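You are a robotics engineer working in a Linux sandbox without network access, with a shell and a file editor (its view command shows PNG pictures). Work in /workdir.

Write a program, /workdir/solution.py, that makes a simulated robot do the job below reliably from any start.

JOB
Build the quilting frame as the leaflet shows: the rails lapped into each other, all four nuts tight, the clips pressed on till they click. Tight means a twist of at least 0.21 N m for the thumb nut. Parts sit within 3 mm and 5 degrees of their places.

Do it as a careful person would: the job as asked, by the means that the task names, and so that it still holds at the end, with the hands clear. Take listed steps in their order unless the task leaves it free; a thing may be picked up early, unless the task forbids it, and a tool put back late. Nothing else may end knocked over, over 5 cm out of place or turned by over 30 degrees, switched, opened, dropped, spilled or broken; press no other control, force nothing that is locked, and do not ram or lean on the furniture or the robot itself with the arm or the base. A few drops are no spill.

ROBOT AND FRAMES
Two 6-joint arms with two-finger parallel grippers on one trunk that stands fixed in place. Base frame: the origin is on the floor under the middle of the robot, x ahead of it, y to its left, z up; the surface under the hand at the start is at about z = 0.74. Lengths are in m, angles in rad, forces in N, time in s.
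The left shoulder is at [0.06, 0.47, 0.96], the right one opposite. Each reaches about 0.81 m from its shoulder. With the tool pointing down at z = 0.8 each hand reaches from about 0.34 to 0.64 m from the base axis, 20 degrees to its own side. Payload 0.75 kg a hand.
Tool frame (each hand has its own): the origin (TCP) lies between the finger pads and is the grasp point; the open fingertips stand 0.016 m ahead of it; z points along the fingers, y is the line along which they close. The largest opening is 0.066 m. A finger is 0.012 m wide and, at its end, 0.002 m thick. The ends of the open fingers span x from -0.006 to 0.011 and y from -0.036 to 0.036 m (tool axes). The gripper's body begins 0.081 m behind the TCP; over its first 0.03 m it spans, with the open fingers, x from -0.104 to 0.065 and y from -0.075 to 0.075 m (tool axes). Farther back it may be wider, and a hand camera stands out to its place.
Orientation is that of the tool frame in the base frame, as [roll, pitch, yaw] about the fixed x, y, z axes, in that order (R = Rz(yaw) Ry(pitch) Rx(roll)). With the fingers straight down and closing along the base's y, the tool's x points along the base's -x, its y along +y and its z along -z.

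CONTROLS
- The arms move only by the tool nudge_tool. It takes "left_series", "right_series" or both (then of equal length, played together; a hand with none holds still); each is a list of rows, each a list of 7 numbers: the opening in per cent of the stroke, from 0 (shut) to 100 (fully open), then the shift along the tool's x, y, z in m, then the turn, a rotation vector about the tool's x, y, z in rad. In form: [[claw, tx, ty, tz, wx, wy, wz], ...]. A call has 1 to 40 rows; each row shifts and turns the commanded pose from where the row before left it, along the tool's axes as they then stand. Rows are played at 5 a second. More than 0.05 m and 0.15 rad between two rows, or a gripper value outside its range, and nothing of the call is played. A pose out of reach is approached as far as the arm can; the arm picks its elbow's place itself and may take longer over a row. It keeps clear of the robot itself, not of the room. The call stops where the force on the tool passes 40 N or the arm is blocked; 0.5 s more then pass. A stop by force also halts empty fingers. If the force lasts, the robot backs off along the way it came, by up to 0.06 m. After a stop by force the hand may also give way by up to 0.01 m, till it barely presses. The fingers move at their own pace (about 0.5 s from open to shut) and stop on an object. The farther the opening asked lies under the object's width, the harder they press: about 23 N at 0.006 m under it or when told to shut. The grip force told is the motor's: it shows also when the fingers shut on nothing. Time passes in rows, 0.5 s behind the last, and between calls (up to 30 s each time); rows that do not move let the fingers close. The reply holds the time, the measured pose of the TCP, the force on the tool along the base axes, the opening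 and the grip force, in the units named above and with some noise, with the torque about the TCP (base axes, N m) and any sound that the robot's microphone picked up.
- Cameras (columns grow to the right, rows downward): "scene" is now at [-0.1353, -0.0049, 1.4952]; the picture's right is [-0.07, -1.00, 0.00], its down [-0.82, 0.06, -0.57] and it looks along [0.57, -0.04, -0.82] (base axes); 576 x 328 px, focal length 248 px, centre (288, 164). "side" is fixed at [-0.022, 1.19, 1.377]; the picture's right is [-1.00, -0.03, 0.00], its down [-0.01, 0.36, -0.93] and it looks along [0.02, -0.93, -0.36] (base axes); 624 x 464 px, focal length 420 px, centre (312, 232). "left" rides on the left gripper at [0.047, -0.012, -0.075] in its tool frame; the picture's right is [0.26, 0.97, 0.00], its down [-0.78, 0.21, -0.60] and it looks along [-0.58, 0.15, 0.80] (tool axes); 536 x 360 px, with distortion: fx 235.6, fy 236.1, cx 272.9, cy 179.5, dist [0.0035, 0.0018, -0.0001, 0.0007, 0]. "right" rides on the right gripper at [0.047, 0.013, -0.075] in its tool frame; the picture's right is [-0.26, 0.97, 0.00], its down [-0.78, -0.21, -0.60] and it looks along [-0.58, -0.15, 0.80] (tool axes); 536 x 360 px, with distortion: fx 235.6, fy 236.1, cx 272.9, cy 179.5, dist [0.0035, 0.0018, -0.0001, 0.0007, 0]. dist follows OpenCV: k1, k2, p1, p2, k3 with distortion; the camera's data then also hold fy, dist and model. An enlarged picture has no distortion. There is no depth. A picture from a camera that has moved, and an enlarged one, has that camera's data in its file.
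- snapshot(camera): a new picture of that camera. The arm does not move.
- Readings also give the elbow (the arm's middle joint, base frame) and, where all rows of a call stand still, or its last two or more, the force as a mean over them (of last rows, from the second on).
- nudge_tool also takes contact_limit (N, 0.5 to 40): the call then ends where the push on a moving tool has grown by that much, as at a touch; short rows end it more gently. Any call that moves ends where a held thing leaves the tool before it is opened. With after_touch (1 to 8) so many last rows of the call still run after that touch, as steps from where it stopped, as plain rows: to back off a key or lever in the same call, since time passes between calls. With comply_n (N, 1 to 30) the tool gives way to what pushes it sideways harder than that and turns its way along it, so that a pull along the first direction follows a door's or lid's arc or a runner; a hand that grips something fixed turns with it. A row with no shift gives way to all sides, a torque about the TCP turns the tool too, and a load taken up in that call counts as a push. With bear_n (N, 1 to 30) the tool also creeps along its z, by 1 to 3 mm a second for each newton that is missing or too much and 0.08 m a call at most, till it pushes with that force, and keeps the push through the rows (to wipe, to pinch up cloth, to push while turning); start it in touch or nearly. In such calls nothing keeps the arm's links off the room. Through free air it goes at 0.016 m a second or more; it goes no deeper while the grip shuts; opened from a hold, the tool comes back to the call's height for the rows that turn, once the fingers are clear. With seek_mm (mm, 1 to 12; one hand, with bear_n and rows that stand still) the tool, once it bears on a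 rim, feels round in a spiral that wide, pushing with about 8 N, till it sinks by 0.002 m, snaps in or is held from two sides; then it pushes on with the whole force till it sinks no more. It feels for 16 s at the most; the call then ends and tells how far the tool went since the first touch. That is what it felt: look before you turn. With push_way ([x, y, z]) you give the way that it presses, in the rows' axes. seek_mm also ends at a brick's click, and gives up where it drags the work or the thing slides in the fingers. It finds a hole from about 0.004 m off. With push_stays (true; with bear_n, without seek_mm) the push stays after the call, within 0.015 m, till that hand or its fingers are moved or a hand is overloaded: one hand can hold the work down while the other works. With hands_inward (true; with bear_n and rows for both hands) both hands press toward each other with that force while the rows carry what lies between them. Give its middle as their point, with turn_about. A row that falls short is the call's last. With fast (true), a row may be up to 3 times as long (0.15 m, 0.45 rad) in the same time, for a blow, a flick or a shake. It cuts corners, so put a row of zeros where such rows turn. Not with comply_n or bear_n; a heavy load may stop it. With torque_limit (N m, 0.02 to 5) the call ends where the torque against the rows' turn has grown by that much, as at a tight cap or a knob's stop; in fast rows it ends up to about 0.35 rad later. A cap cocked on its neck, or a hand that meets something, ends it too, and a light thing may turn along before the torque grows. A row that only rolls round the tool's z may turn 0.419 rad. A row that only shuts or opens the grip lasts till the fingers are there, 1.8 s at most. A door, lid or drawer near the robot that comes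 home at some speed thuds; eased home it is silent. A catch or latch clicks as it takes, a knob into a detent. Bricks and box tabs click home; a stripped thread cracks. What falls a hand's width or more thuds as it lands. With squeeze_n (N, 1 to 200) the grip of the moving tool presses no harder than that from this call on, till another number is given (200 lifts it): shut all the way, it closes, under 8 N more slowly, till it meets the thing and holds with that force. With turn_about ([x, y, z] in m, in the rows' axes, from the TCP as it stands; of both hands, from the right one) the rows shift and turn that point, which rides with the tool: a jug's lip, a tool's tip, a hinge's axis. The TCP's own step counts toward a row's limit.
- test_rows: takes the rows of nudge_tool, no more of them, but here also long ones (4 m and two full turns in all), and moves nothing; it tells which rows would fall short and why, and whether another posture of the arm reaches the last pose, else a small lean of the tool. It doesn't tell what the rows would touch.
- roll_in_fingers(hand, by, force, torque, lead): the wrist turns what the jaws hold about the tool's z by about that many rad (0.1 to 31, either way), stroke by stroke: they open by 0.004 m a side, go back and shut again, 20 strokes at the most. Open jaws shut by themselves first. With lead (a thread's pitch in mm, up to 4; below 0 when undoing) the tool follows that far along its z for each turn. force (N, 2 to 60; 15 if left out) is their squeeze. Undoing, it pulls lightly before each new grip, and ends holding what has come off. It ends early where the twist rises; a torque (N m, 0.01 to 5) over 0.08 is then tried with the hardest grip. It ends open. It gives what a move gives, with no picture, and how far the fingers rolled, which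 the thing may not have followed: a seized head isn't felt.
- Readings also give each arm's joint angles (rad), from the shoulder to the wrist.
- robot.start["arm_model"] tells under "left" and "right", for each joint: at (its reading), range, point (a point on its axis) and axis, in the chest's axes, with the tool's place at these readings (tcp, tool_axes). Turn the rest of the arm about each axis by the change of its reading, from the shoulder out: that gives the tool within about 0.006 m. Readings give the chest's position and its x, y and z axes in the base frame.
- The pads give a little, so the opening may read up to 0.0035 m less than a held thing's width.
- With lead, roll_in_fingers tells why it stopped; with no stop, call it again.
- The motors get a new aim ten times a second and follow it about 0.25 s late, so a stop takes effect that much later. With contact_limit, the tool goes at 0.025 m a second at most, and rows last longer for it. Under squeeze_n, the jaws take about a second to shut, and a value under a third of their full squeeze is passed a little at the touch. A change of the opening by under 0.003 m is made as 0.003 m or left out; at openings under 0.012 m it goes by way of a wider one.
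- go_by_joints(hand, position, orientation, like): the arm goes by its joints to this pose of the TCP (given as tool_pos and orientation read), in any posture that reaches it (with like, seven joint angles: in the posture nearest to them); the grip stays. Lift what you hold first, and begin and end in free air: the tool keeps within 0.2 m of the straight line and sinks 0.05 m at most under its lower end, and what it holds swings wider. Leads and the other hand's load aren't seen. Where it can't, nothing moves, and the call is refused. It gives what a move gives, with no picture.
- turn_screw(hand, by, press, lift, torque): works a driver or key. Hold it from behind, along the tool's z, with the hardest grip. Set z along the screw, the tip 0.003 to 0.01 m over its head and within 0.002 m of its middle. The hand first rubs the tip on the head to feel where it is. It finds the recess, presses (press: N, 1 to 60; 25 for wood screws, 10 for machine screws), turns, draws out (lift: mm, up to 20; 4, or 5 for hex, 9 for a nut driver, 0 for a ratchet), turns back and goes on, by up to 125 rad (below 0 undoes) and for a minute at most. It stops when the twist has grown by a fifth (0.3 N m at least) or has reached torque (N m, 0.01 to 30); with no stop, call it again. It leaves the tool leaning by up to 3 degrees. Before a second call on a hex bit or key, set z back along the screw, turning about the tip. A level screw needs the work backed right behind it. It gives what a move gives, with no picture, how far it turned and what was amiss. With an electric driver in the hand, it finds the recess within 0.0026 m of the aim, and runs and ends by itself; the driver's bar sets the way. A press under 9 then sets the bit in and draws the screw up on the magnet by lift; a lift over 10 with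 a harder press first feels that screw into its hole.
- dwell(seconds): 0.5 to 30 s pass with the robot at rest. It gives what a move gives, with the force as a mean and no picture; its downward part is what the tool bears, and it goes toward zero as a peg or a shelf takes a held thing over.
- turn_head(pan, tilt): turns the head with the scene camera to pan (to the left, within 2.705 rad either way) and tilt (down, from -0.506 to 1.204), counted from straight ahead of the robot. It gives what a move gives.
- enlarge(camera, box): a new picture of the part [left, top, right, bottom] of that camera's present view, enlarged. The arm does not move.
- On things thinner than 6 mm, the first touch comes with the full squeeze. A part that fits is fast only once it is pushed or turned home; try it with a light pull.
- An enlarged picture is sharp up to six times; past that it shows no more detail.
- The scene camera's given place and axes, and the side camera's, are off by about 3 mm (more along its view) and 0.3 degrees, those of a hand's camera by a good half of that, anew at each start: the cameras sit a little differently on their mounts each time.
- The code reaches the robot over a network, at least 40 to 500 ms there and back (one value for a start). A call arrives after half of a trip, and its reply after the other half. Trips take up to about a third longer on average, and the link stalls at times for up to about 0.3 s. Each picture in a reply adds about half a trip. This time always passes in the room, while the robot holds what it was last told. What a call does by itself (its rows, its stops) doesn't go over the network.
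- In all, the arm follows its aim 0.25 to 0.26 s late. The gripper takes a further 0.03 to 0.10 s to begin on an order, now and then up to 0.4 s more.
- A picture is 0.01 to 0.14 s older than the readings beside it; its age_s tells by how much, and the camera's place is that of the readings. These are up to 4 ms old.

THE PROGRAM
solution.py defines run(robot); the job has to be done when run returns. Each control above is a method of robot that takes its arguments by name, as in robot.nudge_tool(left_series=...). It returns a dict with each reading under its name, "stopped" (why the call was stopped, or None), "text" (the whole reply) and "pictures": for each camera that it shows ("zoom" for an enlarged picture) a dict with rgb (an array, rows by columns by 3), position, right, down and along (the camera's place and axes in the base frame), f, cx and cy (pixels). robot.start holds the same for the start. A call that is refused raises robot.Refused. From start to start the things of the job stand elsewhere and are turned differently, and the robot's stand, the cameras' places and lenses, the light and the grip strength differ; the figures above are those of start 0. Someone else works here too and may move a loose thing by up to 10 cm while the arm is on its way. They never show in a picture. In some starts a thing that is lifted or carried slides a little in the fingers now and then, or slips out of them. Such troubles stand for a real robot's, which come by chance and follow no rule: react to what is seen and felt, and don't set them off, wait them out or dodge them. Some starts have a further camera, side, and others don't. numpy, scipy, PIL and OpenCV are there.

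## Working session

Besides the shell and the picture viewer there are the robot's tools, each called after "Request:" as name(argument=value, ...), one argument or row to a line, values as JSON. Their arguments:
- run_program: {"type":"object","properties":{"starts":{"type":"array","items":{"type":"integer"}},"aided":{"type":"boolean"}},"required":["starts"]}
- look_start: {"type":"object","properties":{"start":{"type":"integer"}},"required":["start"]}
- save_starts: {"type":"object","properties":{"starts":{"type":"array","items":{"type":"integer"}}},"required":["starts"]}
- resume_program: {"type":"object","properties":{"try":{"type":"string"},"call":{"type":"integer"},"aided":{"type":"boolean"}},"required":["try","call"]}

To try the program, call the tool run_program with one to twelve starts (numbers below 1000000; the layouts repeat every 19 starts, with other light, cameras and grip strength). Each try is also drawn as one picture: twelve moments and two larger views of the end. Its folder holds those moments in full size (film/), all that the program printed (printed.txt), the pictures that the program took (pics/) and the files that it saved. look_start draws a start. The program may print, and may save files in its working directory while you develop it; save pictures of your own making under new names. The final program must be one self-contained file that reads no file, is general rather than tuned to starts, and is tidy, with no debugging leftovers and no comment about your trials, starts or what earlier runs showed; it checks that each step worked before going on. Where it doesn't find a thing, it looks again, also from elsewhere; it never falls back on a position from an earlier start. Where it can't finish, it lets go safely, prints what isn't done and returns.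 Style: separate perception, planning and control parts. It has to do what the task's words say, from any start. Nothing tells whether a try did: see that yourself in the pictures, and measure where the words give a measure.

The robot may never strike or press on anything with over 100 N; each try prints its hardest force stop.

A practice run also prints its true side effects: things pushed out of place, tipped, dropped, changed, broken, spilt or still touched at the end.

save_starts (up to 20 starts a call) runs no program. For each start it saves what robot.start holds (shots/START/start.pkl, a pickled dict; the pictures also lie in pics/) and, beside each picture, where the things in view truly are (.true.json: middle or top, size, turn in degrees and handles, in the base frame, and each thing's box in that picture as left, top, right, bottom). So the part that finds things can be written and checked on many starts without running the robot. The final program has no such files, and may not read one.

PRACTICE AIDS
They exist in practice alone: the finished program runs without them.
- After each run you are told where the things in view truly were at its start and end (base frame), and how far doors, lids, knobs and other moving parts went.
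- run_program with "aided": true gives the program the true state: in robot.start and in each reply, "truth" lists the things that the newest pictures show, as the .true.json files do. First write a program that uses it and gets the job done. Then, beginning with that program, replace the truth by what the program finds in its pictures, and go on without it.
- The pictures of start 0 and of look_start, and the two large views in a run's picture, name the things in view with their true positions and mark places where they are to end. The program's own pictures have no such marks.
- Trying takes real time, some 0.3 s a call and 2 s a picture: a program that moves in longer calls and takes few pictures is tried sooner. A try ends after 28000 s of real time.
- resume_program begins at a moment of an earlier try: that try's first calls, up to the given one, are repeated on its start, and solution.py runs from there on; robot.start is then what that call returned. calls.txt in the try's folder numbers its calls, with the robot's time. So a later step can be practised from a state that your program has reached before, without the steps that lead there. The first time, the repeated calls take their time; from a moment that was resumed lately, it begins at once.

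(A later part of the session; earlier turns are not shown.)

```bash
cd /workdir && cat src/30_belief.py src/35_fit.py
```

```text
# ======================================================================================
# Perception: one Kalman filter holds the errors of arms and cameras and the parts' poses
# ======================================================================================

class Belief:
    CAPACITY = 320

    def __init__(self):
        self.x = np.zeros(self.CAPACITY)
        self.P = np.zeros((self.CAPACITY, self.CAPACITY))
        self.used = 0

    def add(self, sigmas):
        index = np.arange(self.used, self.used + len(sigmas))
        self.used += len(sigmas)
        self.reset(index, sigmas)
        return index

    def reset(self, index, sigmas, kept=0.0):
        """Forgets what is known of some unknowns, but for the share that is kept."""
        self.x[index] *= kept
        self.P[index, :] *= kept
        self.P[:, index] *= kept
        self.loosen(index, np.asarray(sigmas) * np.sqrt(1 - kept ** 2))

    def loosen(self, index, sigmas):
        self.P[index, index] += np.square(sigmas)

    def save(self):
        return self.x.copy(), self.P.copy()

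    def restore(self, saved):
        self.x, self.P = saved[0].copy(), saved[1].copy()


def doubt(shift, turn):
    """Standard deviations of a pose, from mm and degrees."""
    return np.concatenate([np.ones(3) * shift * MM, np.ones(3) * turn * DEG])


class Body:
    """A part, placed in the room, on another body or in a hand."""

    def __init__(self, belief, kind):
        self.belief, self.kind, self.index = belief, kind, belief.add(np.zeros(6))
        self.parent, self.anchor, self.known = None, pose(), False

    def put(self, T, sigmas, parent=None):
        self.parent, self.known = parent, True
        self.anchor = inverse(self.frame()) @ T @ pose(self.kind.middle)
        self.belief.reset(self.index, sigmas)

    def lose(self):
        """Notes that it isn't known where it is; it keeps its last pose in the room."""
        self.put(self.pose(), np.zeros(6))
        self.known = False

    def loosen(self, sigmas):
        self.belief.loosen(self.index, sigmas)

    def slide(self, T):
        """Notes that it was slid along the table to about this pose."""
        self.anchor = moved(T @ pose(self.kind.middle), -self.belief.x[self.index])
        self.loosen(self.freedom())

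    def freedom(self):
        """How it may move unnoticed: the base along the table, a part in every way."""
        turn = 4 * min(1, 0.08 / self.kind.extent[0])
        if self.kind is BASE:
            return doubt([3, 3, 0], [0, 0, turn])
        return doubt(2.5 if self.parent else [3, 3, 1], turn)

    def swings(self, T, reach):
        """The doubt of turns about the axes that move its ends by so many mm, when it lies as at T."""
        extent = np.abs(T[:3, :3]) @ self.kind.extent
        return np.append(np.zeros(3), 2 * reach * MM / np.sqrt(extent @ extent - extent ** 2))

    def covers(self, eye, point):
        """Whether it lies in the line of sight to a point, in front or behind."""
        eye, point = apply(inverse(self.pose()), [eye, point])
        return np.isfinite(self.kind.hull.crossing(eye, (point - eye)[None])[0])

    def frame(self):
        return self.parent.pose() if self.parent else pose()

    def local(self):
        return moved(self.anchor, self.belief.x[self.index]) @ pose(-self.kind.middle)

    def pose(self):
        return self.frame() @ self.local()

    def middle(self):
        return apply(self.pose(), self.kind.middle)

    def jacobian(self):
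        J = self.parent.jacobian() if self.parent else np.zeros((6, Belief.CAPACITY))
        J[:, self.index] += twists(self.middle(), self.frame()[:3, :3])
        return J


class Fixture:
    """Something that stays where it is."""

    def __init__(self, kind, T):
        self.kind, self.place = kind, T

    def pose(self):
        return self.place


class Hand:
    """Where a hand and its camera truly are, given what the motors read."""

    PLAY = np.array([1.2, 1.2, 1.2, 2.0, 2.0, 2.0]) * 1e-3
    ERRORS = np.concatenate([[12, 10, 12, 35, 30, 25],      # the joints' zeros
                             [3, 5, 5, 4, 4, 2],            # their gains
                             [2] * 12,                      # lean of their axes
                             [8, 8],                        # sag of shoulder and elbow
                             [2.5, 2.5, 2.5]]) * 1e-3       # the shoulder's place
    # A finger, in mm from its pad: convex pieces that hide things, and clean edges with their outward side.
    FINGER = [np.array(piece) * MM for piece in (
        [(-2, 0, 16), (7.5, 0, 16), (7.5, 3.6, 16), (-28, 7, -55), (24, 6, -45), (19, 27, -40), (-10, 40, -60)],
        [(23, 7, -42), (21, 32, -38), (28, 9, -50), (27, 36, -48), (20, 48, -50), (27, 8, -66), (27, 40, -66),
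         (-28, 7, -55), (-20, 8, -75), (0, 60, -70)])]
    EDGES = np.array([[(-1.5, 0, 16), (7.1, 0, 16.2), (0, -1, 1)],
                      [(-2.6, 0.1, 14), (-12.8, 2.9, -14), (-1, -1, 0)],
                      [(7.6, 4.4, 14), (12.6, 14.3, -10), (1, 0, 1)]]) * MM

    HOUSING = [Block((-20, 22), (-75, 75), (-108, -81), DARK), Block((22, 64), (-20, 20), (-98, -70), DARK),
               Block((-104, -35), (-23, 23), (-135, -88), DARK), Block((-38, 38), (-38, 38), (-220, -115), DARK)]

    def __init__(self, belief, name, start):
        self.belief, self.name = belief, name
        self.kinematics = Kinematics(start["arm_model"][name], np.array(start["chest position"]))
        self.index = belief.add(np.concatenate([self.PLAY, self.ERRORS]))
        self.mount_index = belief.add(doubt(2, 0.25))
        side = 1 if name == "left" else -1
        right, along = np.array([0.2565 * side, 0.9666, 0]), np.array([-0.5773, 0.1532 * side, 0.802])
        self.mount = pose((0.0471, -0.0125 * side, -0.0755), nearest_axes([right, np.cross(along, right), along]))
        tool = camera_pose(start["pictures"][name]) @ inverse(self.mount)
        self.bias = difference(tool, self.reading(start))
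        self.q = self.seen_q = self.kinematics.solve(tool)
        self.width = start[name + "_grip_width"]

    def reading(self, reply):
        return pose(reply[self.name + "_tool_pos"], Rotation.from_euler("xyz", reply[self.name + "_orientation"]).as_matrix())

    def read(self, reply):
        self.q = self.kinematics.solve(moved(self.reading(reply), self.bias))
        self.width = reply[self.name + "_grip_width"]

    def read_picture(self, picture):
        """Takes the posture from a picture; the more the arm has moved, the less is known of its joints' play."""
        self.q = self.kinematics.solve(camera_pose(picture) @ inverse(self.mount))
        self.belief.reset(self.index[:6], self.PLAY, np.exp(-size(self.q - self.seen_q) / 0.8))
        self.seen_q = self.q

    def error_twists(self, q):
        tool, points, links = self.kinematics.chain(q)
        turns = np.array([twists(point, axes)[:, 3:] for point, axes in zip(points, links)])
        joints = np.arange(6)
        own = turns[joints, :, [2, 1, 1, 2, 1, 2]].T
        levers = np.linalg.norm((points[4] - points[1:3])[:, :2], axis=1)
        return tool, np.hstack([own, own, own * (q - [0, 0.3, 1.5, 0, 1, 0]), turns[:, :, 0].T,
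                                turns[joints, :, [1, 2, 2, 1, 2, 1]].T, own[:, 1:3] * levers, np.eye(6)[:, :3]])

    def pose(self, q=None):
        tool, errors = self.error_twists(self.q if q is None else q)
        step = errors @ self.belief.x[self.index]
        return moved(tool, np.concatenate([step[:3] + np.cross(step[3:], tool[:3, 3]), step[3:]]))

    def posture(self, T):
        """The motor angles at which the hand truly has a pose."""
        aim = T
        for _ in range(3):
            q = self.kinematics.solve(aim)
            aim = moved(T, difference(self.kinematics.forward(q), self.pose(q)))
        return self.kinematics.solve(aim)

    def jacobian(self):
        J = np.zeros((6, Belief.CAPACITY))
        J[:, self.index] = self.error_twists(self.q)[1]
        return J

    def camera(self):
        tool, J = self.pose(), self.jacobian()
        T = tool @ moved(self.mount, self.belief.x[self.mount_index])
        J[:, self.mount_index] = twists(T[:3, 3], tool[:3, :3])
        return T, J

    def on_fingers(self, points):
        return on_fingers(points, self.width)

    def pieces(self, whole):
        """The corners of the convex pieces of the fingers, or of the whole arm."""
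        pieces = [corners for piece in self.FINGER for corners in self.on_fingers(piece)]
        pieces += [box_corners(block.low, block.high) for block in self.HOUSING if whole]
        tool, joints = self.pose(), self.kinematics.chain(self.q)[1]
        links = [np.vstack([box_corners(end - 0.04, end + 0.04) for end in joints[k:k + 2]]) for k in (1, 2) if whole]
        return [apply(tool, corners) for corners in pieces] + links


def on_fingers(points, opening):
    return [(points + Y * opening / 2) * [1, side, 1] for side in (-1, 1)]


class Head:
    """Where the scene camera truly is."""

    name = "scene"

    def __init__(self, belief):
        self.belief, self.index, self.given = belief, belief.add(doubt([3, 3, 7], 0.35)), pose()

    def read_picture(self, picture):
        self.given = camera_pose(picture)

    def camera(self):
        T = self.given @ moved(pose(), self.belief.x[self.index])
        J = np.zeros((6, Belief.CAPACITY))
        J[:, self.index] = twists(T[:3, 3], T[:3, :3])
        return T, J


def nearest_axes(rows):
    return Rotation.from_matrix(np.array(rows, float).T).as_matrix()


def camera_pose(picture):
    return pose(picture["position"], nearest_axes([picture["right"], picture["down"], picture["along"]]))


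class View:
    """A picture with its lens."""

    def __init__(self, picture, owner, hands=()):
        self.owner, self.hands, self.rgb = owner, hands, np.asarray(picture["rgb"])
        self.smooth = cv2.GaussianBlur(self.rgb.astype(np.float32), (0, 0), 0.8)
        self.shape = np.array(self.rgb.shape[1::-1])
        self.focal = np.array([picture["f"], picture.get("fy", picture["f"])])
        self.centre = np.array([picture["cx"], picture["cy"]]) - 0.5
        self.dist = picture.get("dist", np.zeros(5))
        self.locate()

    def locate(self):
        self.pose, self.jacobian = self.owner.camera()
        self.eye = self.pose[:3, 3]

    def depth(self, points):
        return (points - self.eye) @ self.pose[:3, 2]

    def project(self, points):
        local = (points - self.eye) @ self.pose[:3, :3]
        x, y = np.moveaxis(local[..., :2] / np.maximum(local[..., 2:], 0.003), -1, 0)
        k1, k2, p1, p2, _ = self.dist
        r2 = np.minimum(x * x + y * y, 3)
        scale = 1 + k1 * r2 + k2 * r2 * r2 + 2 * p1 * y + 2 * p2 * x
        return np.stack([x * scale + p2 * r2, y * scale + p1 * r2], -1) * self.focal + self.centre

    def free(self):
        """A mask of the pixels that the robot doesn't hide."""
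        mask = np.ones(self.rgb.shape[:2], np.uint8)
        for hand in self.hands:
            for corners in hand.pieces(hand is not self.owner):
                if hand is not self.owner and self.depth(corners).min() < 0.05:
                    continue
                hull = cv2.convexHull(np.clip(self.project(corners), -2e4, 2e4).astype(np.int32))
                cv2.fillConvexPoly(mask, hull, 0)
                cv2.polylines(mask, [hull], True, 0, int(2 + 0.002 * self.focal[0] / max(0.09, self.depth(corners).min())))
        return mask > 0

class Evidence:
    """How much of each body's outline was looked for in pictures, and how much of it was found."""

    def __init__(self):
        self.sought, self.found = collections.Counter(), collections.Counter()

    def add(self, other):
        self.sought.update(other.sought)
        self.found.update(other.found)

    def amount(self, body):
        """How much was found of a body with all that it bears."""
        return sum(found for part, found in self.found.items() if body in (part, part.parent))

    def share(self, body, unseen=0):
        sought = sum(sought for part, sought in self.sought.items() if body in (part, part.parent))
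        return self.amount(body) / sought if sought else unseen


class Outline:
    """Points on the visible outlines of some bodies, kept in the bodies' own axes."""

    def __init__(self, view, bodies, others=(), fingers=False):
        self.view, self.owners, pieces = view, [], []
        poses = {body: body.pose() for body in [*bodies, *others]}
        for body in bodies:
            eye = apply(inverse(poses[body]), view.eye)
            spacing = np.clip(7 * size(eye) / view.focal[0], 0.0012, 0.004) * (2 if body.kind.extent[0] > 0.1 else 1)
            pieces += [(*shape.outline(eye, spacing), shape.tone, len(self.owners), shape.bevel)
                       for shape in body.kind.solids + body.kind.bores]
            self.owners.append(body)
        if fingers:
            for edges, side in zip(view.owner.on_fingers(Hand.EDGES), (-1, 1)):
                for (a, b, _), outward in zip(edges, Hand.EDGES[:, 2] * [1, side, 1]):
                    points = a + spread(1, 0.16)[:, None] * (b - a)
                    pieces.append((*rounded(view.owner.mount[:3, 3], points, 0 * points + unit(b - a), outward, 0),
                                   DARK, len(self.owners), MM))
            self.owners.append(view.owner)
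        counts = [len(piece[0]) for piece in pieces]
        self.local = np.stack([np.vstack([piece[k] for piece in pieces]) for k in range(3)], 1)
        self.tones = np.repeat([np.resize(piece[3], (3, 3)) for piece in pieces], counts, 0).astype(np.float32)
        self.owner, self.bevel = (np.repeat([piece[k] for piece in pieces], counts) for k in (4, 5))
        self.keep(self.in_picture(len(bodies)))
        self.keep(self.unhidden(poses))
        self.keep(self.sum()[self.owner] >= 8)

    def keep(self, chosen):
        self.local, self.tones, self.owner, self.bevel = (a[chosen] for a in (self.local, self.tones, self.owner, self.bevel))

    def sum(self, values=None):
        return np.bincount(self.owner, values, len(self.owners))

    def weights(self):
        """What each point is worth: those along one straight edge err alike."""
        points, tangents = self.local[:, 0], self.local[:, 1]
        edge = np.cumsum(np.linalg.norm(np.cross(points - np.roll(points, 1, 0), tangents), axis=1) > 1e-6)
        return np.minimum(1, 3 / np.bincount(edge)[edge])

    def illusions(self):
        """The covariance of what only seems so in one picture: outlines swell, and a hand misjudges its load's distance."""
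        blocks = [np.diag([0.0] * 6 + [1]) for _ in self.owners]
        for block, owner in zip(blocks, self.owners):
            if isinstance(owner, Body) and owner.parent is self.view.owner:
                block[:3, :3] = np.outer(*[0.04 * (owner.middle() - self.view.eye)] * 2)
        return block_diag(*blocks)

    def placed(self):
        poses = np.array([owner.pose() for owner in self.owners])[self.owner]
        points, tangents, normals = np.einsum("nij,nkj->kni", poses[:, :3, :3], self.local)
        return points + poses[:, :3, 3], tangents, normals

    def in_picture(self, body_count):
        points = self.placed()[0]
        pixels = self.view.project(points)
        inside = (self.view.depth(points) > 0.02) & np.all((pixels > 4) & (pixels < self.view.shape - 5), axis=1)
        column, row = pixels[inside].astype(int).T
        inside[inside] = self.view.free()[row, column] | (self.owner[inside] == body_count)
        return inside

    def unhidden(self, poses):
        """Points that nothing covers, and that don't stand against more of the same material."""
        points, _, normals = self.placed()
        rays = points + 0.7 * MM * normals - self.view.eye
        front = 1 - 0.002 / np.linalg.norm(rays, axis=1)
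        visible = np.ones(len(points), bool)
        for body, T in poses.items():
            eye, local = apply(inverse(T), self.view.eye), rays @ T[:3, :3]
            for solid in body.kind.solids:
                crossing = solid.crossing(eye, local)
                alike = np.all(self.tones == np.resize(solid.tone, (3, 3)).astype(np.float32), axis=(1, 2))
                visible &= (crossing > front) & ~(alike & (self.bevel > 0) & np.isfinite(crossing))
        return visible


class Edges:
    """What a picture shows across an outline, and how the outline would move with its bodies' twists."""

    STEP = 0.5

    def __init__(self, outline):
        self.outline, view = outline, outline.view
        points, tangents, normals = outline.placed()
        self.pixels = view.project(points)
        slopes = np.stack([view.project(points + 1e-5 * axis) - self.pixels for axis in np.eye(3)], -1) / 1e-5
        self.along = unit(np.einsum("nij,nj->ni", slopes, tangents))
        self.across = self.along[:, ::-1] * [1, -1]
        self.across *= np.where(np.einsum("ni,nij,nj->n", self.across, slopes, normals) < 0, -1, 1)[:, None]
        gradient = np.einsum("ni,nij->nj", self.across, slopes)
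        scale, self.weights = np.linalg.norm(gradient, axis=1), outline.weights()
        self.noise, swell = np.hypot(0.4, (0.1 * MM + 0.15 * outline.bevel) * scale), np.hypot(0.28, 0.22 * MM * scale)
        rows = np.zeros((len(points), len(outline.owners), 7))
        rows[np.arange(len(points)), outline.owner] = np.column_stack([gradient, np.cross(points, gradient), swell])
        self.rows = rows.reshape(len(points), -1)

    def scan(self, reach):
        """Rates every place within reach, in pixels, as the edge, and finds how far off the sharpest change lies."""
        offsets = np.arange(-int(reach / self.STEP) - 6, int(reach / self.STEP) + 7) * self.STEP
        line = self.pixels[:, None] + offsets[:, None] * self.across[:, None]
        colours = sum(cv2.remap(self.outline.view.smooth, (line + side * self.along[:, None]).astype(np.float32), None,
                                cv2.INTER_LINEAR, borderMode=cv2.BORDER_REPLICATE) for side in (-1.3, 0, 1.3)) / 3
        logs = np.log(colours + 10)
        fall = np.einsum("nsc,nkc->nsk", logs[:, 4:-8] - logs[:, 8:-4], self.outline.tones).max(axis=2).clip(0)
        self.offsets, self.colours = offsets[6:-6], colours
        self.strength = fall ** 2 / (fall ** 2 + 0.045 ** 2) * np.sqrt(fall / (ndimage.maximum_filter1d(fall, 25) + 1e-6))
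        self.peaks = np.where(fall >= ndimage.maximum_filter1d(fall, 5), self.strength, 0)
        self.peaks[:, [0, -1]] = 0

    def nearest(self, expected, tolerance):
        """For each point the offset of the likeliest edge round the expected one, and that edge's strength."""
        rating = self.peaks * np.exp(-0.5 * ((self.offsets - expected[:, None]) / tolerance[:, None]) ** 2)
        rows, best = np.arange(len(rating)), rating.argmax(axis=1)
        window = self.colours[rows[:, None], best[:, None] + np.arange(1, 12)]
        fall = np.einsum("nsc,nc->ns", -np.diff(window, axis=1), window[:, 2] - window[:, -3]).clip(0) ** 2 + 1e-9
        fine = fall @ (np.arange(10) - 4.5) / fall.sum(axis=1) * self.STEP
        return self.offsets[best] + fine, self.peaks[rows, best]

    def search(self, mean, covariance, random):
        """The twists that put the outline on edges best, by ever narrower rounds of guesses."""
        values, vectors = np.linalg.eigh(covariance)
        root = vectors * np.sqrt(values.clip(0))
        effect = self.rows @ root
        gains, ways = np.linalg.eigh(effect.T @ effect)
        ways = ways.T[gains > 4][-14:]
        effect, centre = (effect @ ways.T).astype(np.float32), self.rows @ mean - self.offsets[0]
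        width = np.median(np.linalg.norm(effect, axis=1))
        best, rows = np.zeros(len(ways)), np.arange(len(effect))
        for scale in (1.3, 0.8, 0.5, 0.3, 0.2, 0.12, 0.07):
            if scale * width < 0.6:
                break
            blur = max(1.0, 0.25 * scale * width / self.STEP)
            soft = ndimage.gaussian_filter1d(ndimage.maximum_filter1d(self.strength, int(blur) * 2 + 1), blur)
            guesses = best + scale * random.standard_normal((400, len(ways))) * np.linspace(0, 1, 400)[:, None] ** 0.3
            places = ((guesses @ effect.T + centre) / self.STEP + 0.5).astype(int).clip(0, len(self.offsets) - 1)
            best = guesses[np.argmax(soft[rows, places] @ self.weights - 0.5 * np.sum(guesses ** 2, axis=1))]
        return mean + root @ (ways.T @ best)

    def settle(self, twist, mean, covariance, trusted):
        """Robust least squares from a first guess; gives the normal equations and the points that agree."""
        owner = self.outline.owner
        share = self.weights * np.minimum(1, 30 / self.outline.sum(self.weights)[owner]) * trusted[owner]
        for slack in (6, 4, 3, 2, 2):
            found, strength = self.nearest(self.rows @ twist, slack * self.noise)
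            misfit = (found - self.rows @ twist) / self.noise
            weight = share * strength / self.noise ** 2 / (1 + (misfit / slack) ** 2) ** 2
            information = self.rows.T @ (weight[:, None] * self.rows)
            pull = self.rows.T @ (weight * (found - self.rows @ mean))
            twist = mean + covariance @ np.linalg.solve(np.eye(len(mean)) + information @ covariance, pull)
        self.agree = (np.abs(found - self.rows @ twist) < 3 * self.noise) & (strength > 0.25)
        return information, pull


def fit_view(belief, view, bodies, others=(), fingers=False):
    """Corrects the belief by the bodies' outlines in a picture; gives the evidence for them."""
    outline, evidence = Outline(view, bodies, others, fingers), Evidence()
    if not len(outline.owner):
        return evidence
    before, random = belief.x.copy(), np.random.default_rng(0)
    worth = np.sqrt(outline.weights())
    sought = outline.sum(worth)
    trusted = sought > 0
    for rough in (True, False):
        A = np.vstack([np.vstack([owner.jacobian() - view.jacobian, np.zeros(Belief.CAPACITY)]) for owner in outline.owners])
        covariance = A @ belief.P @ A.T + outline.illusions()
        mean, edges = A @ (before - belief.x), Edges(outline)
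        if rough:
            spreads = np.sqrt(np.sum(edges.rows @ covariance * edges.rows, axis=1))
            edges.scan(min(90, 3.5 * np.percentile(spreads, 90) + 4 * edges.noise.max() + 2))
            guess = edges.search(mean, covariance, random)
            edges.settle(guess, mean, covariance, trusted)
            trusted &= outline.sum(worth * edges.agree) > 0.45 * sought
        else:
            edges.scan(4 * edges.noise.max() + 3)
            guess = 0 * mean
        information, pull = edges.settle(guess, mean, covariance, trusted)
        gain = belief.P @ A.T @ np.linalg.inv(np.eye(len(mean)) + information @ covariance)
        belief.x = before + gain @ pull
        view.locate()
    belief.P -= gain @ information @ (A @ belief.P)
    belief.P = (belief.P + belief.P.T) / 2
    for body, amount, found in zip(bodies, sought, outline.sum(worth * edges.agree)):
        if amount:
            evidence.sought[body], evidence.found[body] = amount, found
    return evidence
```

```bash
cd /workdir && cat src/38_overview.py src/40_scene.py src/42_world.py src/60_arm.py
```

```text
class Overview:
    """Pictures from one place, laid onto the table's plane and sorted by material."""

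    CELL, FAR_LEFT, SHAPE = 0.002, np.array([0.92, 0.7]), (370, 730)
    # Log of red by green, of green by blue and of green, each less that of the table top: mean and spread.
    MATERIALS = [("table", (0, 0.01, -0.03), (0.035, 0.045, 0.2)), ("table", (0.06, 0.09, -0.4), (0.035, 0.045, 0.2)),
                 ("white", (0.13, 0.18, -0.03), (0.04, 0.05, 0.17)), ("white", (0.08, 0.1, 0.3), (0.04, 0.05, 0.17)),
                 ("tray", (0.17, 0.32, 0.1), (0.04, 0.055, 0.22)), ("felt", (-0.03, 0.12, -0.9), (0.05, 0.09, 0.3)),
                 ("plate", (0.41, 0.57, -0.45), (0.045, 0.07, 0.27)), ("wood", (0.31, 0.45, 0), (0.045, 0.07, 0.25)),
                 ("brass", (0.35, 1.1, -0.15), (0.08, 0.2, 0.4)), ("teal", (-0.6, 0.08, -0.15), (0.14, 0.1, 0.4)),
                 ("black", (0.09, 0.13, -0.95), (0.06, 0.09, 0.25))]

    def __init__(self, views):
        self.eye = views[0].eye
        self.ground = self.point(np.stack(np.meshgrid(np.arange(self.SHAPE[1]), np.arange(self.SHAPE[0])), -1))
        total, weights = 0, 1e-9
        for view in views:
            pixels = view.project(self.ground).astype(np.float32)
            weight = cv2.remap(ndimage.distance_transform_cdt(np.pad(view.free(), 1))[1:-1, 1:-1].astype(np.float32),
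                               pixels, None, cv2.INTER_NEAREST) * (view.depth(self.ground) > 0.02)
            total = total + weight[..., None] * cv2.remap(view.smooth, pixels, None, cv2.INTER_LINEAR)
            weights = weights + weight
        self.rgb, self.seen = total / weights[..., None], weights > 1.5
        colours = np.log(self.rgb + 4) @ np.array([[1, 0, 0], [-1, 1, 1], [0, -1, 0]])
        colours -= self.table_colour(colours[self.seen][::7])
        self.shares = {}
        for name, mean, width in self.MATERIALS:
            self.shares[name] = self.shares.get(name, 0) + (1 + np.sum(((colours - mean) / width) ** 2, -1) / 6) ** -4.5
        total = sum(self.shares.values()) + 1e-4
        self.shares = {name: (share / total * self.seen).astype(np.float32) for name, share in self.shares.items()}

    @staticmethod
    def table_colour(colours):
        """The commonest greyish colour."""
        greys = colours[(np.abs(colours[:, 0]) < 0.2) & (np.abs(colours[:, 1] - 0.1) < 0.25) & (colours[:, 2] > 4)]
        if not len(greys):
            return np.zeros(3)
        tried = greys[::1 + len(greys) // 200]
        alike = np.abs((greys - tried[:, None]) / [0.03, 0.04, 0.3]).max(axis=2) < 1
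        return greys[alike[alike.sum(axis=1).argmax()]].mean(axis=0)

    def point(self, cells, height=TABLE):
        """The points at a height that show in these cells (column, row)."""
        flat = self.FAR_LEFT - np.asarray(cells)[..., ::-1] * self.CELL
        ground = np.concatenate([flat, np.full_like(flat[..., :1], TABLE)], -1)
        return self.eye + (ground - self.eye) * (self.eye[2] - height) / (self.eye[2] - TABLE)

    def cell(self, points):
        ground = self.eye + (points - self.eye) * (self.eye[2] - TABLE) / (self.eye[2] - points[..., 2:])
        return (self.FAR_LEFT - ground[..., :2])[..., ::-1] / self.CELL

    def cover(self, body):
        """The cells that a body hides."""
        mask = np.zeros(self.SHAPE, np.uint8)
        points = apply(body.pose(), body.kind.cloud(size(body.kind.extent) / 5))
        cv2.fillConvexPoly(mask, cv2.convexHull(self.cell(points[points[:, 2] < self.eye[2] - 0.02]).round().astype(np.int32)), 1)
        return cv2.dilate(mask, np.ones((3, 3))) > 0

    def erase(self, cells, materials=None):
        for material in materials or self.shares:
            self.shares[material][cells] = 0

    def find_easel(self):
        """The pose of the leaflet's easel, from the near edge of the largest white patch."""
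        white = cv2.morphologyEx((self.shares["white"] > 0.5).astype(np.uint8), cv2.MORPH_CLOSE, np.ones((5, 5)))
        outlines, _ = cv2.findContours(cv2.morphologyEx(white, cv2.MORPH_OPEN, np.ones((7, 23))), cv2.RETR_EXTERNAL,
                                       cv2.CHAIN_APPROX_SIMPLE)
        patches = [outline for outline in outlines if cv2.contourArea(outline) > 500 and outline[..., 1].min() < 20]
        if not patches:
            raise Trouble("the leaflet isn't seen")
        corners = self.point(cv2.approxPolyDP(cv2.convexHull(np.vstack(patches)), 2, True)[:, 0])
        a, b = max(zip(corners, np.roll(corners, 1, 0)), key=lambda ends: ends[0][1] - ends[1][1])
        axes = rotation(Z * (heading(a - b) - np.pi / 2))
        foot = corners[(corners - a) @ axes[:, 0] < 0.06] @ axes
        return pose(axes @ [a @ axes[:, 0] - 0.005, (foot[:, 1].min() + foot[:, 1].max()) / 2, TABLE],
                    axes @ rotation(Y * 22 * DEG)) @ pose(X * EASEL.extent[0] / 2)

    def match(self, kind, likeness, T, cell):
        """Shifts a pose round a cell till its outline best parts the kind's materials from the rest; gives a score too."""
        points, _, normals = kind.hull.outline(apply(inverse(T), self.eye), 0.003)
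        weights = np.sum(np.abs(normals @ normals[::3].T) ** 8 + 1e-3, axis=1) ** -0.4
        half, reach = int(size(kind.extent) / self.CELL * 0.55) + 12, int(kind.extent.max() / 2 / self.CELL)
        stencil = np.zeros((2 * half + 1,) * 2, np.float32)
        for offset, weight in ((-0.006, 0.5), (-0.002, 0.5), (0.002, -0.3), (0.005, -0.5)):
            columns, rows = (self.cell(apply(T, points + offset * normals)) - cell + half).round().astype(int).clip(0, 2 * half).T
            np.add.at(stencil, (rows, columns), weight * weights / weights.sum())
        window = cv2.getRectSubPix(likeness, [2 * (half + reach) + 1] * 2, [float(c) for c in cell])
        covering = np.zeros((2 * reach + 1,) * 2, np.uint8)
        cv2.fillConvexPoly(covering, cv2.convexHull((np.add(cell, reach) - self.cell(apply(T, points))).astype(np.int32)), 1)
        _, score, _, best = cv2.minMaxLoc(cv2.matchTemplate(window, stencil, cv2.TM_CCORR), covering)
        return score, shifted(T, self.point(np.add(cell, best) - reach, T[2, 3]) - self.point(cell, T[2, 3]))

    def find(self, kind, rests, places):
        """The places at which a thing seems to lie, the likeliest first: for each a score and a pose in every rest."""
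        likeness = sum(weight * self.shares[material] for material, weight in kind.materials.items())
        density, found = cv2.GaussianBlur(likeness, (0, 0), np.sqrt(kind.extent[1] * size(kind.extent)) / 8 / self.CELL), []
        for _ in range(places):
            _, peak, _, cell = cv2.minMaxLoc(density)
            if peak < 0.2:
                break
            poses = []
            for rest in rests:
                foot = self.point(cell, TABLE + np.abs(rest[2]) @ kind.extent / 2) * [1, 1, 0] + Z * TABLE
                yaws = [0] if kind.round and abs(rest[2, 2]) > 0.5 else spread(np.pi, min(0.2, 0.009 / kind.extent.max()))
                poses.append(max((self.match(kind, likeness, kind.resting(foot, yaw, rest), cell) for yaw in yaws), key=first))
            found.append(poses)
            corners = cv2.convexHull(self.cell(apply(max(poses, key=first)[1], kind.cloud())).astype(np.int32))
            cv2.fillConvexPoly(density, corners, 0)
            cv2.polylines(density, [corners], True, 0, 7)
            cv2.circle(density, cell, 7, 0, -1)
        return sorted(found, key=lambda poses: -max(map(first, poses)))


class Cameras:
    """Takes pictures of places in the room."""

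    def __init__(self, robot, belief):
        self.robot, self.head = robot, Head(belief)
        self.hands = {name: Hand(belief, name, robot.start) for name in ("left", "right")}
        self.lenses = dict(robot.start["pictures"])

    def aim_head(self, point):
        way = np.subtract(point, self.lenses["scene"]["position"])
        self.robot.turn_head(pan=float(heading(way)), tilt=float(np.arctan2(-way[2], size(way[:2]))))
        self.whole(self.head)

    def whole(self, owner):
        picture = self.lenses[owner.name] = self.robot.snapshot(camera=owner.name)["pictures"][owner.name]
        owner.read_picture(picture)
        return View(picture, owner, list(self.hands.values()))

    def close_up(self, owner, points, margin):
        """An enlarged picture that holds the points with a margin, in m."""
        lens, points = View(self.lenses[owner.name], owner), np.atleast_2d(points)
        pixels, border = lens.project(points), margin * lens.focal / np.maximum(lens.depth(points), 0.03)[:, None]
        low, high = (pixels - border).min(0).clip(0, lens.shape), (pixels + border).max(0).clip(0, lens.shape)
        half = lens.shape / 2 * np.clip(((high - low) / lens.shape).max(), 1 / 6, 0.98)
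        centre = np.clip((low + high) / 2, half, lens.shape - half)
        picture = self.robot.enlarge(camera=owner.name, box=[*(centre - half).tolist(), *(centre + half).tolist()])
        owner.read_picture(picture["pictures"]["zoom"])
        return View(picture["pictures"]["zoom"], owner, list(self.hands.values()))

    def overview(self):
        """Overlapping pictures of all of the table that the arms can reach."""
        rows = [((0.19, 0.5), (-0.72, -0.24, 0.2, 0.66)), ((0.48, 0.86), (-0.72, -0.24, 0.2, 0.66))]
        return [self.close_up(self.head, [(x, y, TABLE) for x in xs for y in pair], 0.02)
                for xs, ys in rows for pair in zip(ys, ys[1:])]


class Scene:
    """All that is known of the table and the things on it."""

    def __init__(self):
        self.belief = Belief()
        self.base = Body(self.belief, BASE)
        self.parts = [Body(self.belief, kind) for kind, count in KIT.items() for _ in range(count)]
        self.platform = Fixture(PLATFORM, pose((0.08, 0, TABLE)))
        self.table, self.trays, self.easel = None, [], None

    def known(self):
        return [body for body in [self.base, *self.parts] if body.known and (self.base.known or body.parent is not self.base)]

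    def loose(self, kind=None):
        return [body for body in self.parts if body.known and body.parent is None and kind in (None, body.kind)]

    def mounted(self, *kinds):
        return [body for body in self.parts if body.known and body.parent is self.base and body.kind in kinds]

    def things(self):
        return [*self.known(), *self.trays, self.platform, self.easel]

    def on_table(self, points, margin):
        return np.all((points[..., :2] > self.table[0] + margin) & (points[..., :2] < self.table[1] - margin), axis=-1)

    def levels(self, points, more=(), margin=0.0):
        """The height of the table, a tray, the base plate or a further thing under each point, or within a margin of it."""
        levels = np.full(points.shape[:-1], TABLE)
        for thing in [*self.trays, *[self.base] * self.base.known, *more]:
            top, T = thing.kind.solids[0], thing.pose()
            inside = np.all(np.abs(apply(inverse(T), points)[..., :2]) < top.high[:2] + margin, axis=-1)
            levels[inside] = T[2, 3] + top.high[2]
        return levels

    def lay(self, body, T, shift, turn, eye=None):
        """Notes that a body lies loose within mm and degrees of a pose, or of where that pose shows from an eye."""
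        middle = apply(T, body.kind.middle)
        way = Z if eye is None else (eye - middle) / (eye - middle)[2]
        bottom = middle[2] - np.abs(T[2, :3]) @ body.kind.extent / 2
        points = apply(T, body.kind.cloud()) + way * (TABLE + 0.008 - bottom)
        levels = [TABLE] if body is self.base else [self.levels(points, margin=margin) for margin in (-0.004, 0.004)]
        low, high = np.min(levels), np.max(levels)
        level, rise, tip = (high, 0.5, 0.3) if high == low else (0.3 * low + 0.7 * high, 4, 8)
        if body.kind is WASHER and eye is not None:     # it may sit on a peg's collar
            level, rise = level + 0.006, 3
        tips = tip * np.minimum(1, 0.04 / (np.abs(T[[1, 0], :3]) @ body.kind.extent))
        body.put(shifted(T, way * (level - bottom)), doubt([shift, shift, rise], [*tips, turn]))

    def fit(self, view, bodies=None):
        """Fits the known things, or some of them, to a picture; gives the evidence."""
        view.locate()
        bodies = bodies or self.known()
        others = [body for body in self.known() if body not in bodies]
        return fit_view(self.belief, view, bodies, others, isinstance(view.owner, Hand)) if bodies else Evidence()

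    def fit_all(self, views):
        evidence = Evidence()
        for view in views:
            evidence.add(self.fit(view))
        return evidence

    def find_on_base(self, body, place, rises, views):
        """Finds at about which of some heights over a place on the base a body sits; tells whether it does."""
        before, trials = self.belief.save(), []
        for rise in rises:
            self.belief.restore(before)
            body.put(self.base.pose() @ shifted(place, Z * rise), doubt(0.8, 0) + body.swings(place, 1), self.base)
            trials.append((self.fit_all(views).share(body), body.anchor, self.belief.save()))
            if trials[-1][0] > 0.75:
                break
        share, body.anchor, after = max(trials, key=first)
        self.belief.restore(after)
        return share > 0.55

    def track(self, view, watched):
        """Like fit, but a watched body that isn't where it should be is sought in ever wider surroundings."""
        before = self.belief.save()
        evidence, after = self.fit(view), self.belief.save()
        for body, scale in itertools.product(watched, (1, 3)):
            if evidence.share(body, 1) < 0.7:
                self.belief.restore(before)
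                body.loosen(scale * body.freedom())
                loosened, trial = self.belief.save(), self.fit(view)
                if trial.share(body) > max(0.55, evidence.share(body) + 0.15) and trial.amount(body) > 6 + 2 * scale:
                    evidence, before, after = trial, loosened, self.belief.save()
        self.belief.restore(after)
        return evidence

    def find_furniture(self, overview):
        bare = ndimage.binary_opening(overview.shares["table"] > 0.5, np.ones((7, 7))) & ~overview.cover(self.platform)
        if not bare.any():
            raise Trouble("the table isn't seen")
        self.table = np.percentile(overview.ground[bare, :2], [0.3, 99.7], axis=0) + [[-0.008], [0.008]]
        overview.erase(~self.on_table(overview.ground, 0.01))
        furniture = [Fixture(EASEL, overview.find_easel())]
        for kind in (PARTS_TRAY, RAIL_TRAY):
            overview.erase(overview.cover(furniture[-1]))
            places = overview.find(kind, kind.rests, 2)
            if not places:
                raise Trouble(f"the {kind.name} isn't seen")
            T = places[0][0][1]
            furniture.append(Fixture(kind, pose(T[:3, 3], rotation(Z * wrap(heading(T[:3, 0]), np.pi)))))
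        self.easel, *self.trays = furniture

    def check(self, views):
        """Forgets the places of the loose things that these pictures don't bear out."""
        evidence = self.fit_all(views)
        for body in self.loose():
            body.known = evidence.share(body, 1) > 0.55
        self.base.known = evidence.share(self.base) > 0.65

    def search(self, views, fallen=True):
        """Looks for the missing things in pictures from one place."""
        overview = Overview(views)
        overview.erase(~self.on_table(overview.ground, 0.005) | overview.cover(self.easel))
        for kind in [BASE, *KIT]:
            missing = [body for body in [self.base, *self.parts] if body.kind is kind and not body.known]
            if missing:
                for body in self.known() * (kind is not BASE):
                    overview.erase(overview.cover(body), ["plate"] if body is self.base else None)
                places = overview.find(kind, kind.rests if fallen else kind.rests[:1], 2 * len(missing) + 4)
                for needed, poses in itertools.product((0.8, 0.55), places):
                    if missing and self.confirm(missing[-1], poses, views, needed):
                        missing.pop()

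    def confirm(self, body, poses, views, needed):
        """Gives a missing body the one of these poses that the picture's edges bear out best, if any."""
        score, T = max(poses, key=first)
        middle = apply(T, body.kind.middle)
        view = max(views, key=lambda v: np.minimum(v.project(middle), v.shape - v.project(middle)).min())
        if score < 0.25 or any(other.covers(view.eye, middle) for other in self.loose()):
            return False
        before, former, trials = self.belief.save(), body.anchor, []
        for score, T in poses:
            self.belief.restore(before)
            T = max(T @ body.kind.symmetries, key=lambda S: S[:3, 0] @ former[:3, 0]) if body is self.base else T
            self.lay(body, T, 3, 6 * min(1, 0.08 / body.kind.extent[0]), view.eye)
            share = self.fit(view, [body, *(part for part in self.known() if part.parent is body)]).share(body)
            trials.append((share + 0.3 * score + 0.05 * (T[2, 2] > 0.9), share, body.anchor, self.belief.save()))
        _, share, anchor, after = max(trials, key=first)
        body.known = share > needed
        body.anchor = anchor if body.known else former
        self.belief.restore(after if body.known else before)
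        return body.known


# ======================================================================================
# Control
# ======================================================================================

class Arm:
    """Moves one hand, making up for the sag and the friction of its joints."""

    STROKE = 0.066

    def __init__(self, robot, hand):
        self.robot, self.hand, self.name, self.kinematics = robot, hand, hand.name, hand.kinematics
        self.aim, self.lead, self.trim = hand.q, np.zeros(6), np.zeros(6)
        self.command, self.opening, self.reply = self.kinematics.forward(hand.q), self.STROKE, robot.start
        self.clicked = False

    def read(self, reply):
        self.reply = reply
        self.hand.read(reply)
        self.clicked |= bool(re.search("heard:.*(snap|click)", reply["text"]))

    def felt(self, reading):
        return np.array(self.reply[f"{self.name}_{reading}"])

    def lag(self, q):
        """By how much the command has to lead a posture, given which way each joint moved last."""
        weight = 0.03 * size((self.kinematics.forward(q)[:3, 3] - self.kinematics.shoulder)[:2])
        friction = np.array([0.0025, min(weight, 0.017), 0.006, 0.002, 0.002, 0.002])
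        return np.array([0, 0.002 - weight, -0.013, 0, 0, 0]) + self.lead * friction + self.trim

    def restart(self):
        """Gives the robot an absolute pose, so that the commanded one is known again."""
        q, self.trim = self.hand.q, np.zeros(6)
        self.aim, self.command = q, self.kinematics.forward(q + self.lag(q))
        self.hand.read(self.robot.go_by_joints(
            hand=self.name, position=self.command[:3, 3].tolist(), like=list(self.reply[self.name + "_joint angles"]),
            orientation=Rotation.from_matrix(self.command[:3, :3]).as_euler("xyz").tolist()))

    def rows(self, poses):
        """The rows that command these poses."""
        rows = []
        for T in poses:
            step, start = difference(T, self.command), self.command
            count = 1 + int(max(size(step[:3]) / 0.048, size(step[3:]) / 0.145))
            for k in range(count):
                between = moved(start, step * (k + 1) / count)
                rows.append([100 * self.opening / self.STROKE, *difference(inverse(self.command) @ between, pose()).tolist()])
                self.command = between
        return rows

    def leading(self, postures):
        """The poses to command for the arm to pass through these postures."""
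        poses = []
        for q in postures:
            lead, self.lead = self.lead, np.clip(self.lead + (q - self.aim) / 0.001, -1, 1)
            if not poses and np.abs(self.lead - lead)[1:3].max() > 1:
                poses.append(self.kinematics.forward(self.aim + self.lag(self.aim)))
            poses.append(self.kinematics.forward(q + self.lag(q)))
            self.aim = q
        return poses

    def straight(self, T, step):
        """The postures on the straight way to a true pose."""
        start = self.kinematics.forward(self.aim)
        way = difference(self.kinematics.forward(self.hand.posture(T)), start)
        count = 1 + int(max(size(way[:3]) / step, size(way[3:]) / 0.12))
        return [self.kinematics.solve(moved(start, way * (k + 1) / count)) for k in range(count)]

    def follow(self, postures, **options):
        if self.kinematics.slack(np.array(postures)).min() < min(-0.09, self.kinematics.slack(self.aim) - 0.05):
            raise Trouble("the way leads past a joint's end")
        return play({self: self.rows(self.leading(postures))}, **options)

    def line(self, T, step=0.02, **options):
        return self.follow(self.straight(T, step), **options)

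    def settle(self, T, points, tolerance, tries=8):
        """Brings points of the tool to where they lie with the tool at T; gives the greatest miss."""
        goal = self.hand.posture(T)
        for k in range(tries + 1):
            miss = np.linalg.norm((apply(T, points) - apply(self.hand.pose(), points)) * [1, 1, 0.5], axis=-1).max()
            if k == tries or miss < tolerance * (1 + 0.1 * k):
                return miss
            self.trim = np.clip(self.trim + 0.5 * (self.aim - self.hand.q), -0.025, 0.025)
            self.aim = self.hand.q
            self.follow([goal])

    def seek(self):
        """Feels round for the way down."""
        if play({self: self.rows([self.command] * 2)}, bear_n=6, seek_mm=6, push_way=(-self.hand.pose()[2, :3]).tolist()):
            self.restart()

    def press(self, T, force):
        """Presses straight down ever harder, keeping the tool over a pose, up to a force or a click; then lets up."""
        idle = self.felt("force")
        for _ in range(30):
            step = 0.6 * difference(T, self.hand.pose())
            if self.clicked or self.felt("force")[2] > force or step[2] > 0.003:
                break
            step[:3] = *(step[:3] + 0.25 * MM * (self.felt("force") - idle))[:2], -0.0025
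            if not play({self: self.rows([moved(self.command, step)])}):
                break
        self.restart()

    def twist(self, point):
        """The torque on the tool about the upright through a point."""
        return (self.felt("torque") + np.cross(self.hand.pose()[:3, 3] - point, self.felt("force")))[2]

    def grip(self, opening, **options):
        self.opening = opening
        play({self: self.rows([self.command] * 2)}, **options)
        return self.hand.width


def play(series, **options):
    """Plays the rows of one arm or both; tells whether all were played."""
    length = max(map(len, series.values()))
    series = {arm: [[rows[0][0], 0, 0, 0, 0, 0, 0]] * (length - len(rows)) + rows for arm, rows in series.items()}
    for k in range(0, length, 40):
        reply = first(list(series)).robot.nudge_tool(
            **{arm.name + "_series": rows[k:k + 40] for arm, rows in series.items()}, **options)
        for arm in series:
            arm.read(reply)
        if reply["stopped"]:
            for arm in series:
                arm.restart()
            return False
    return True
```

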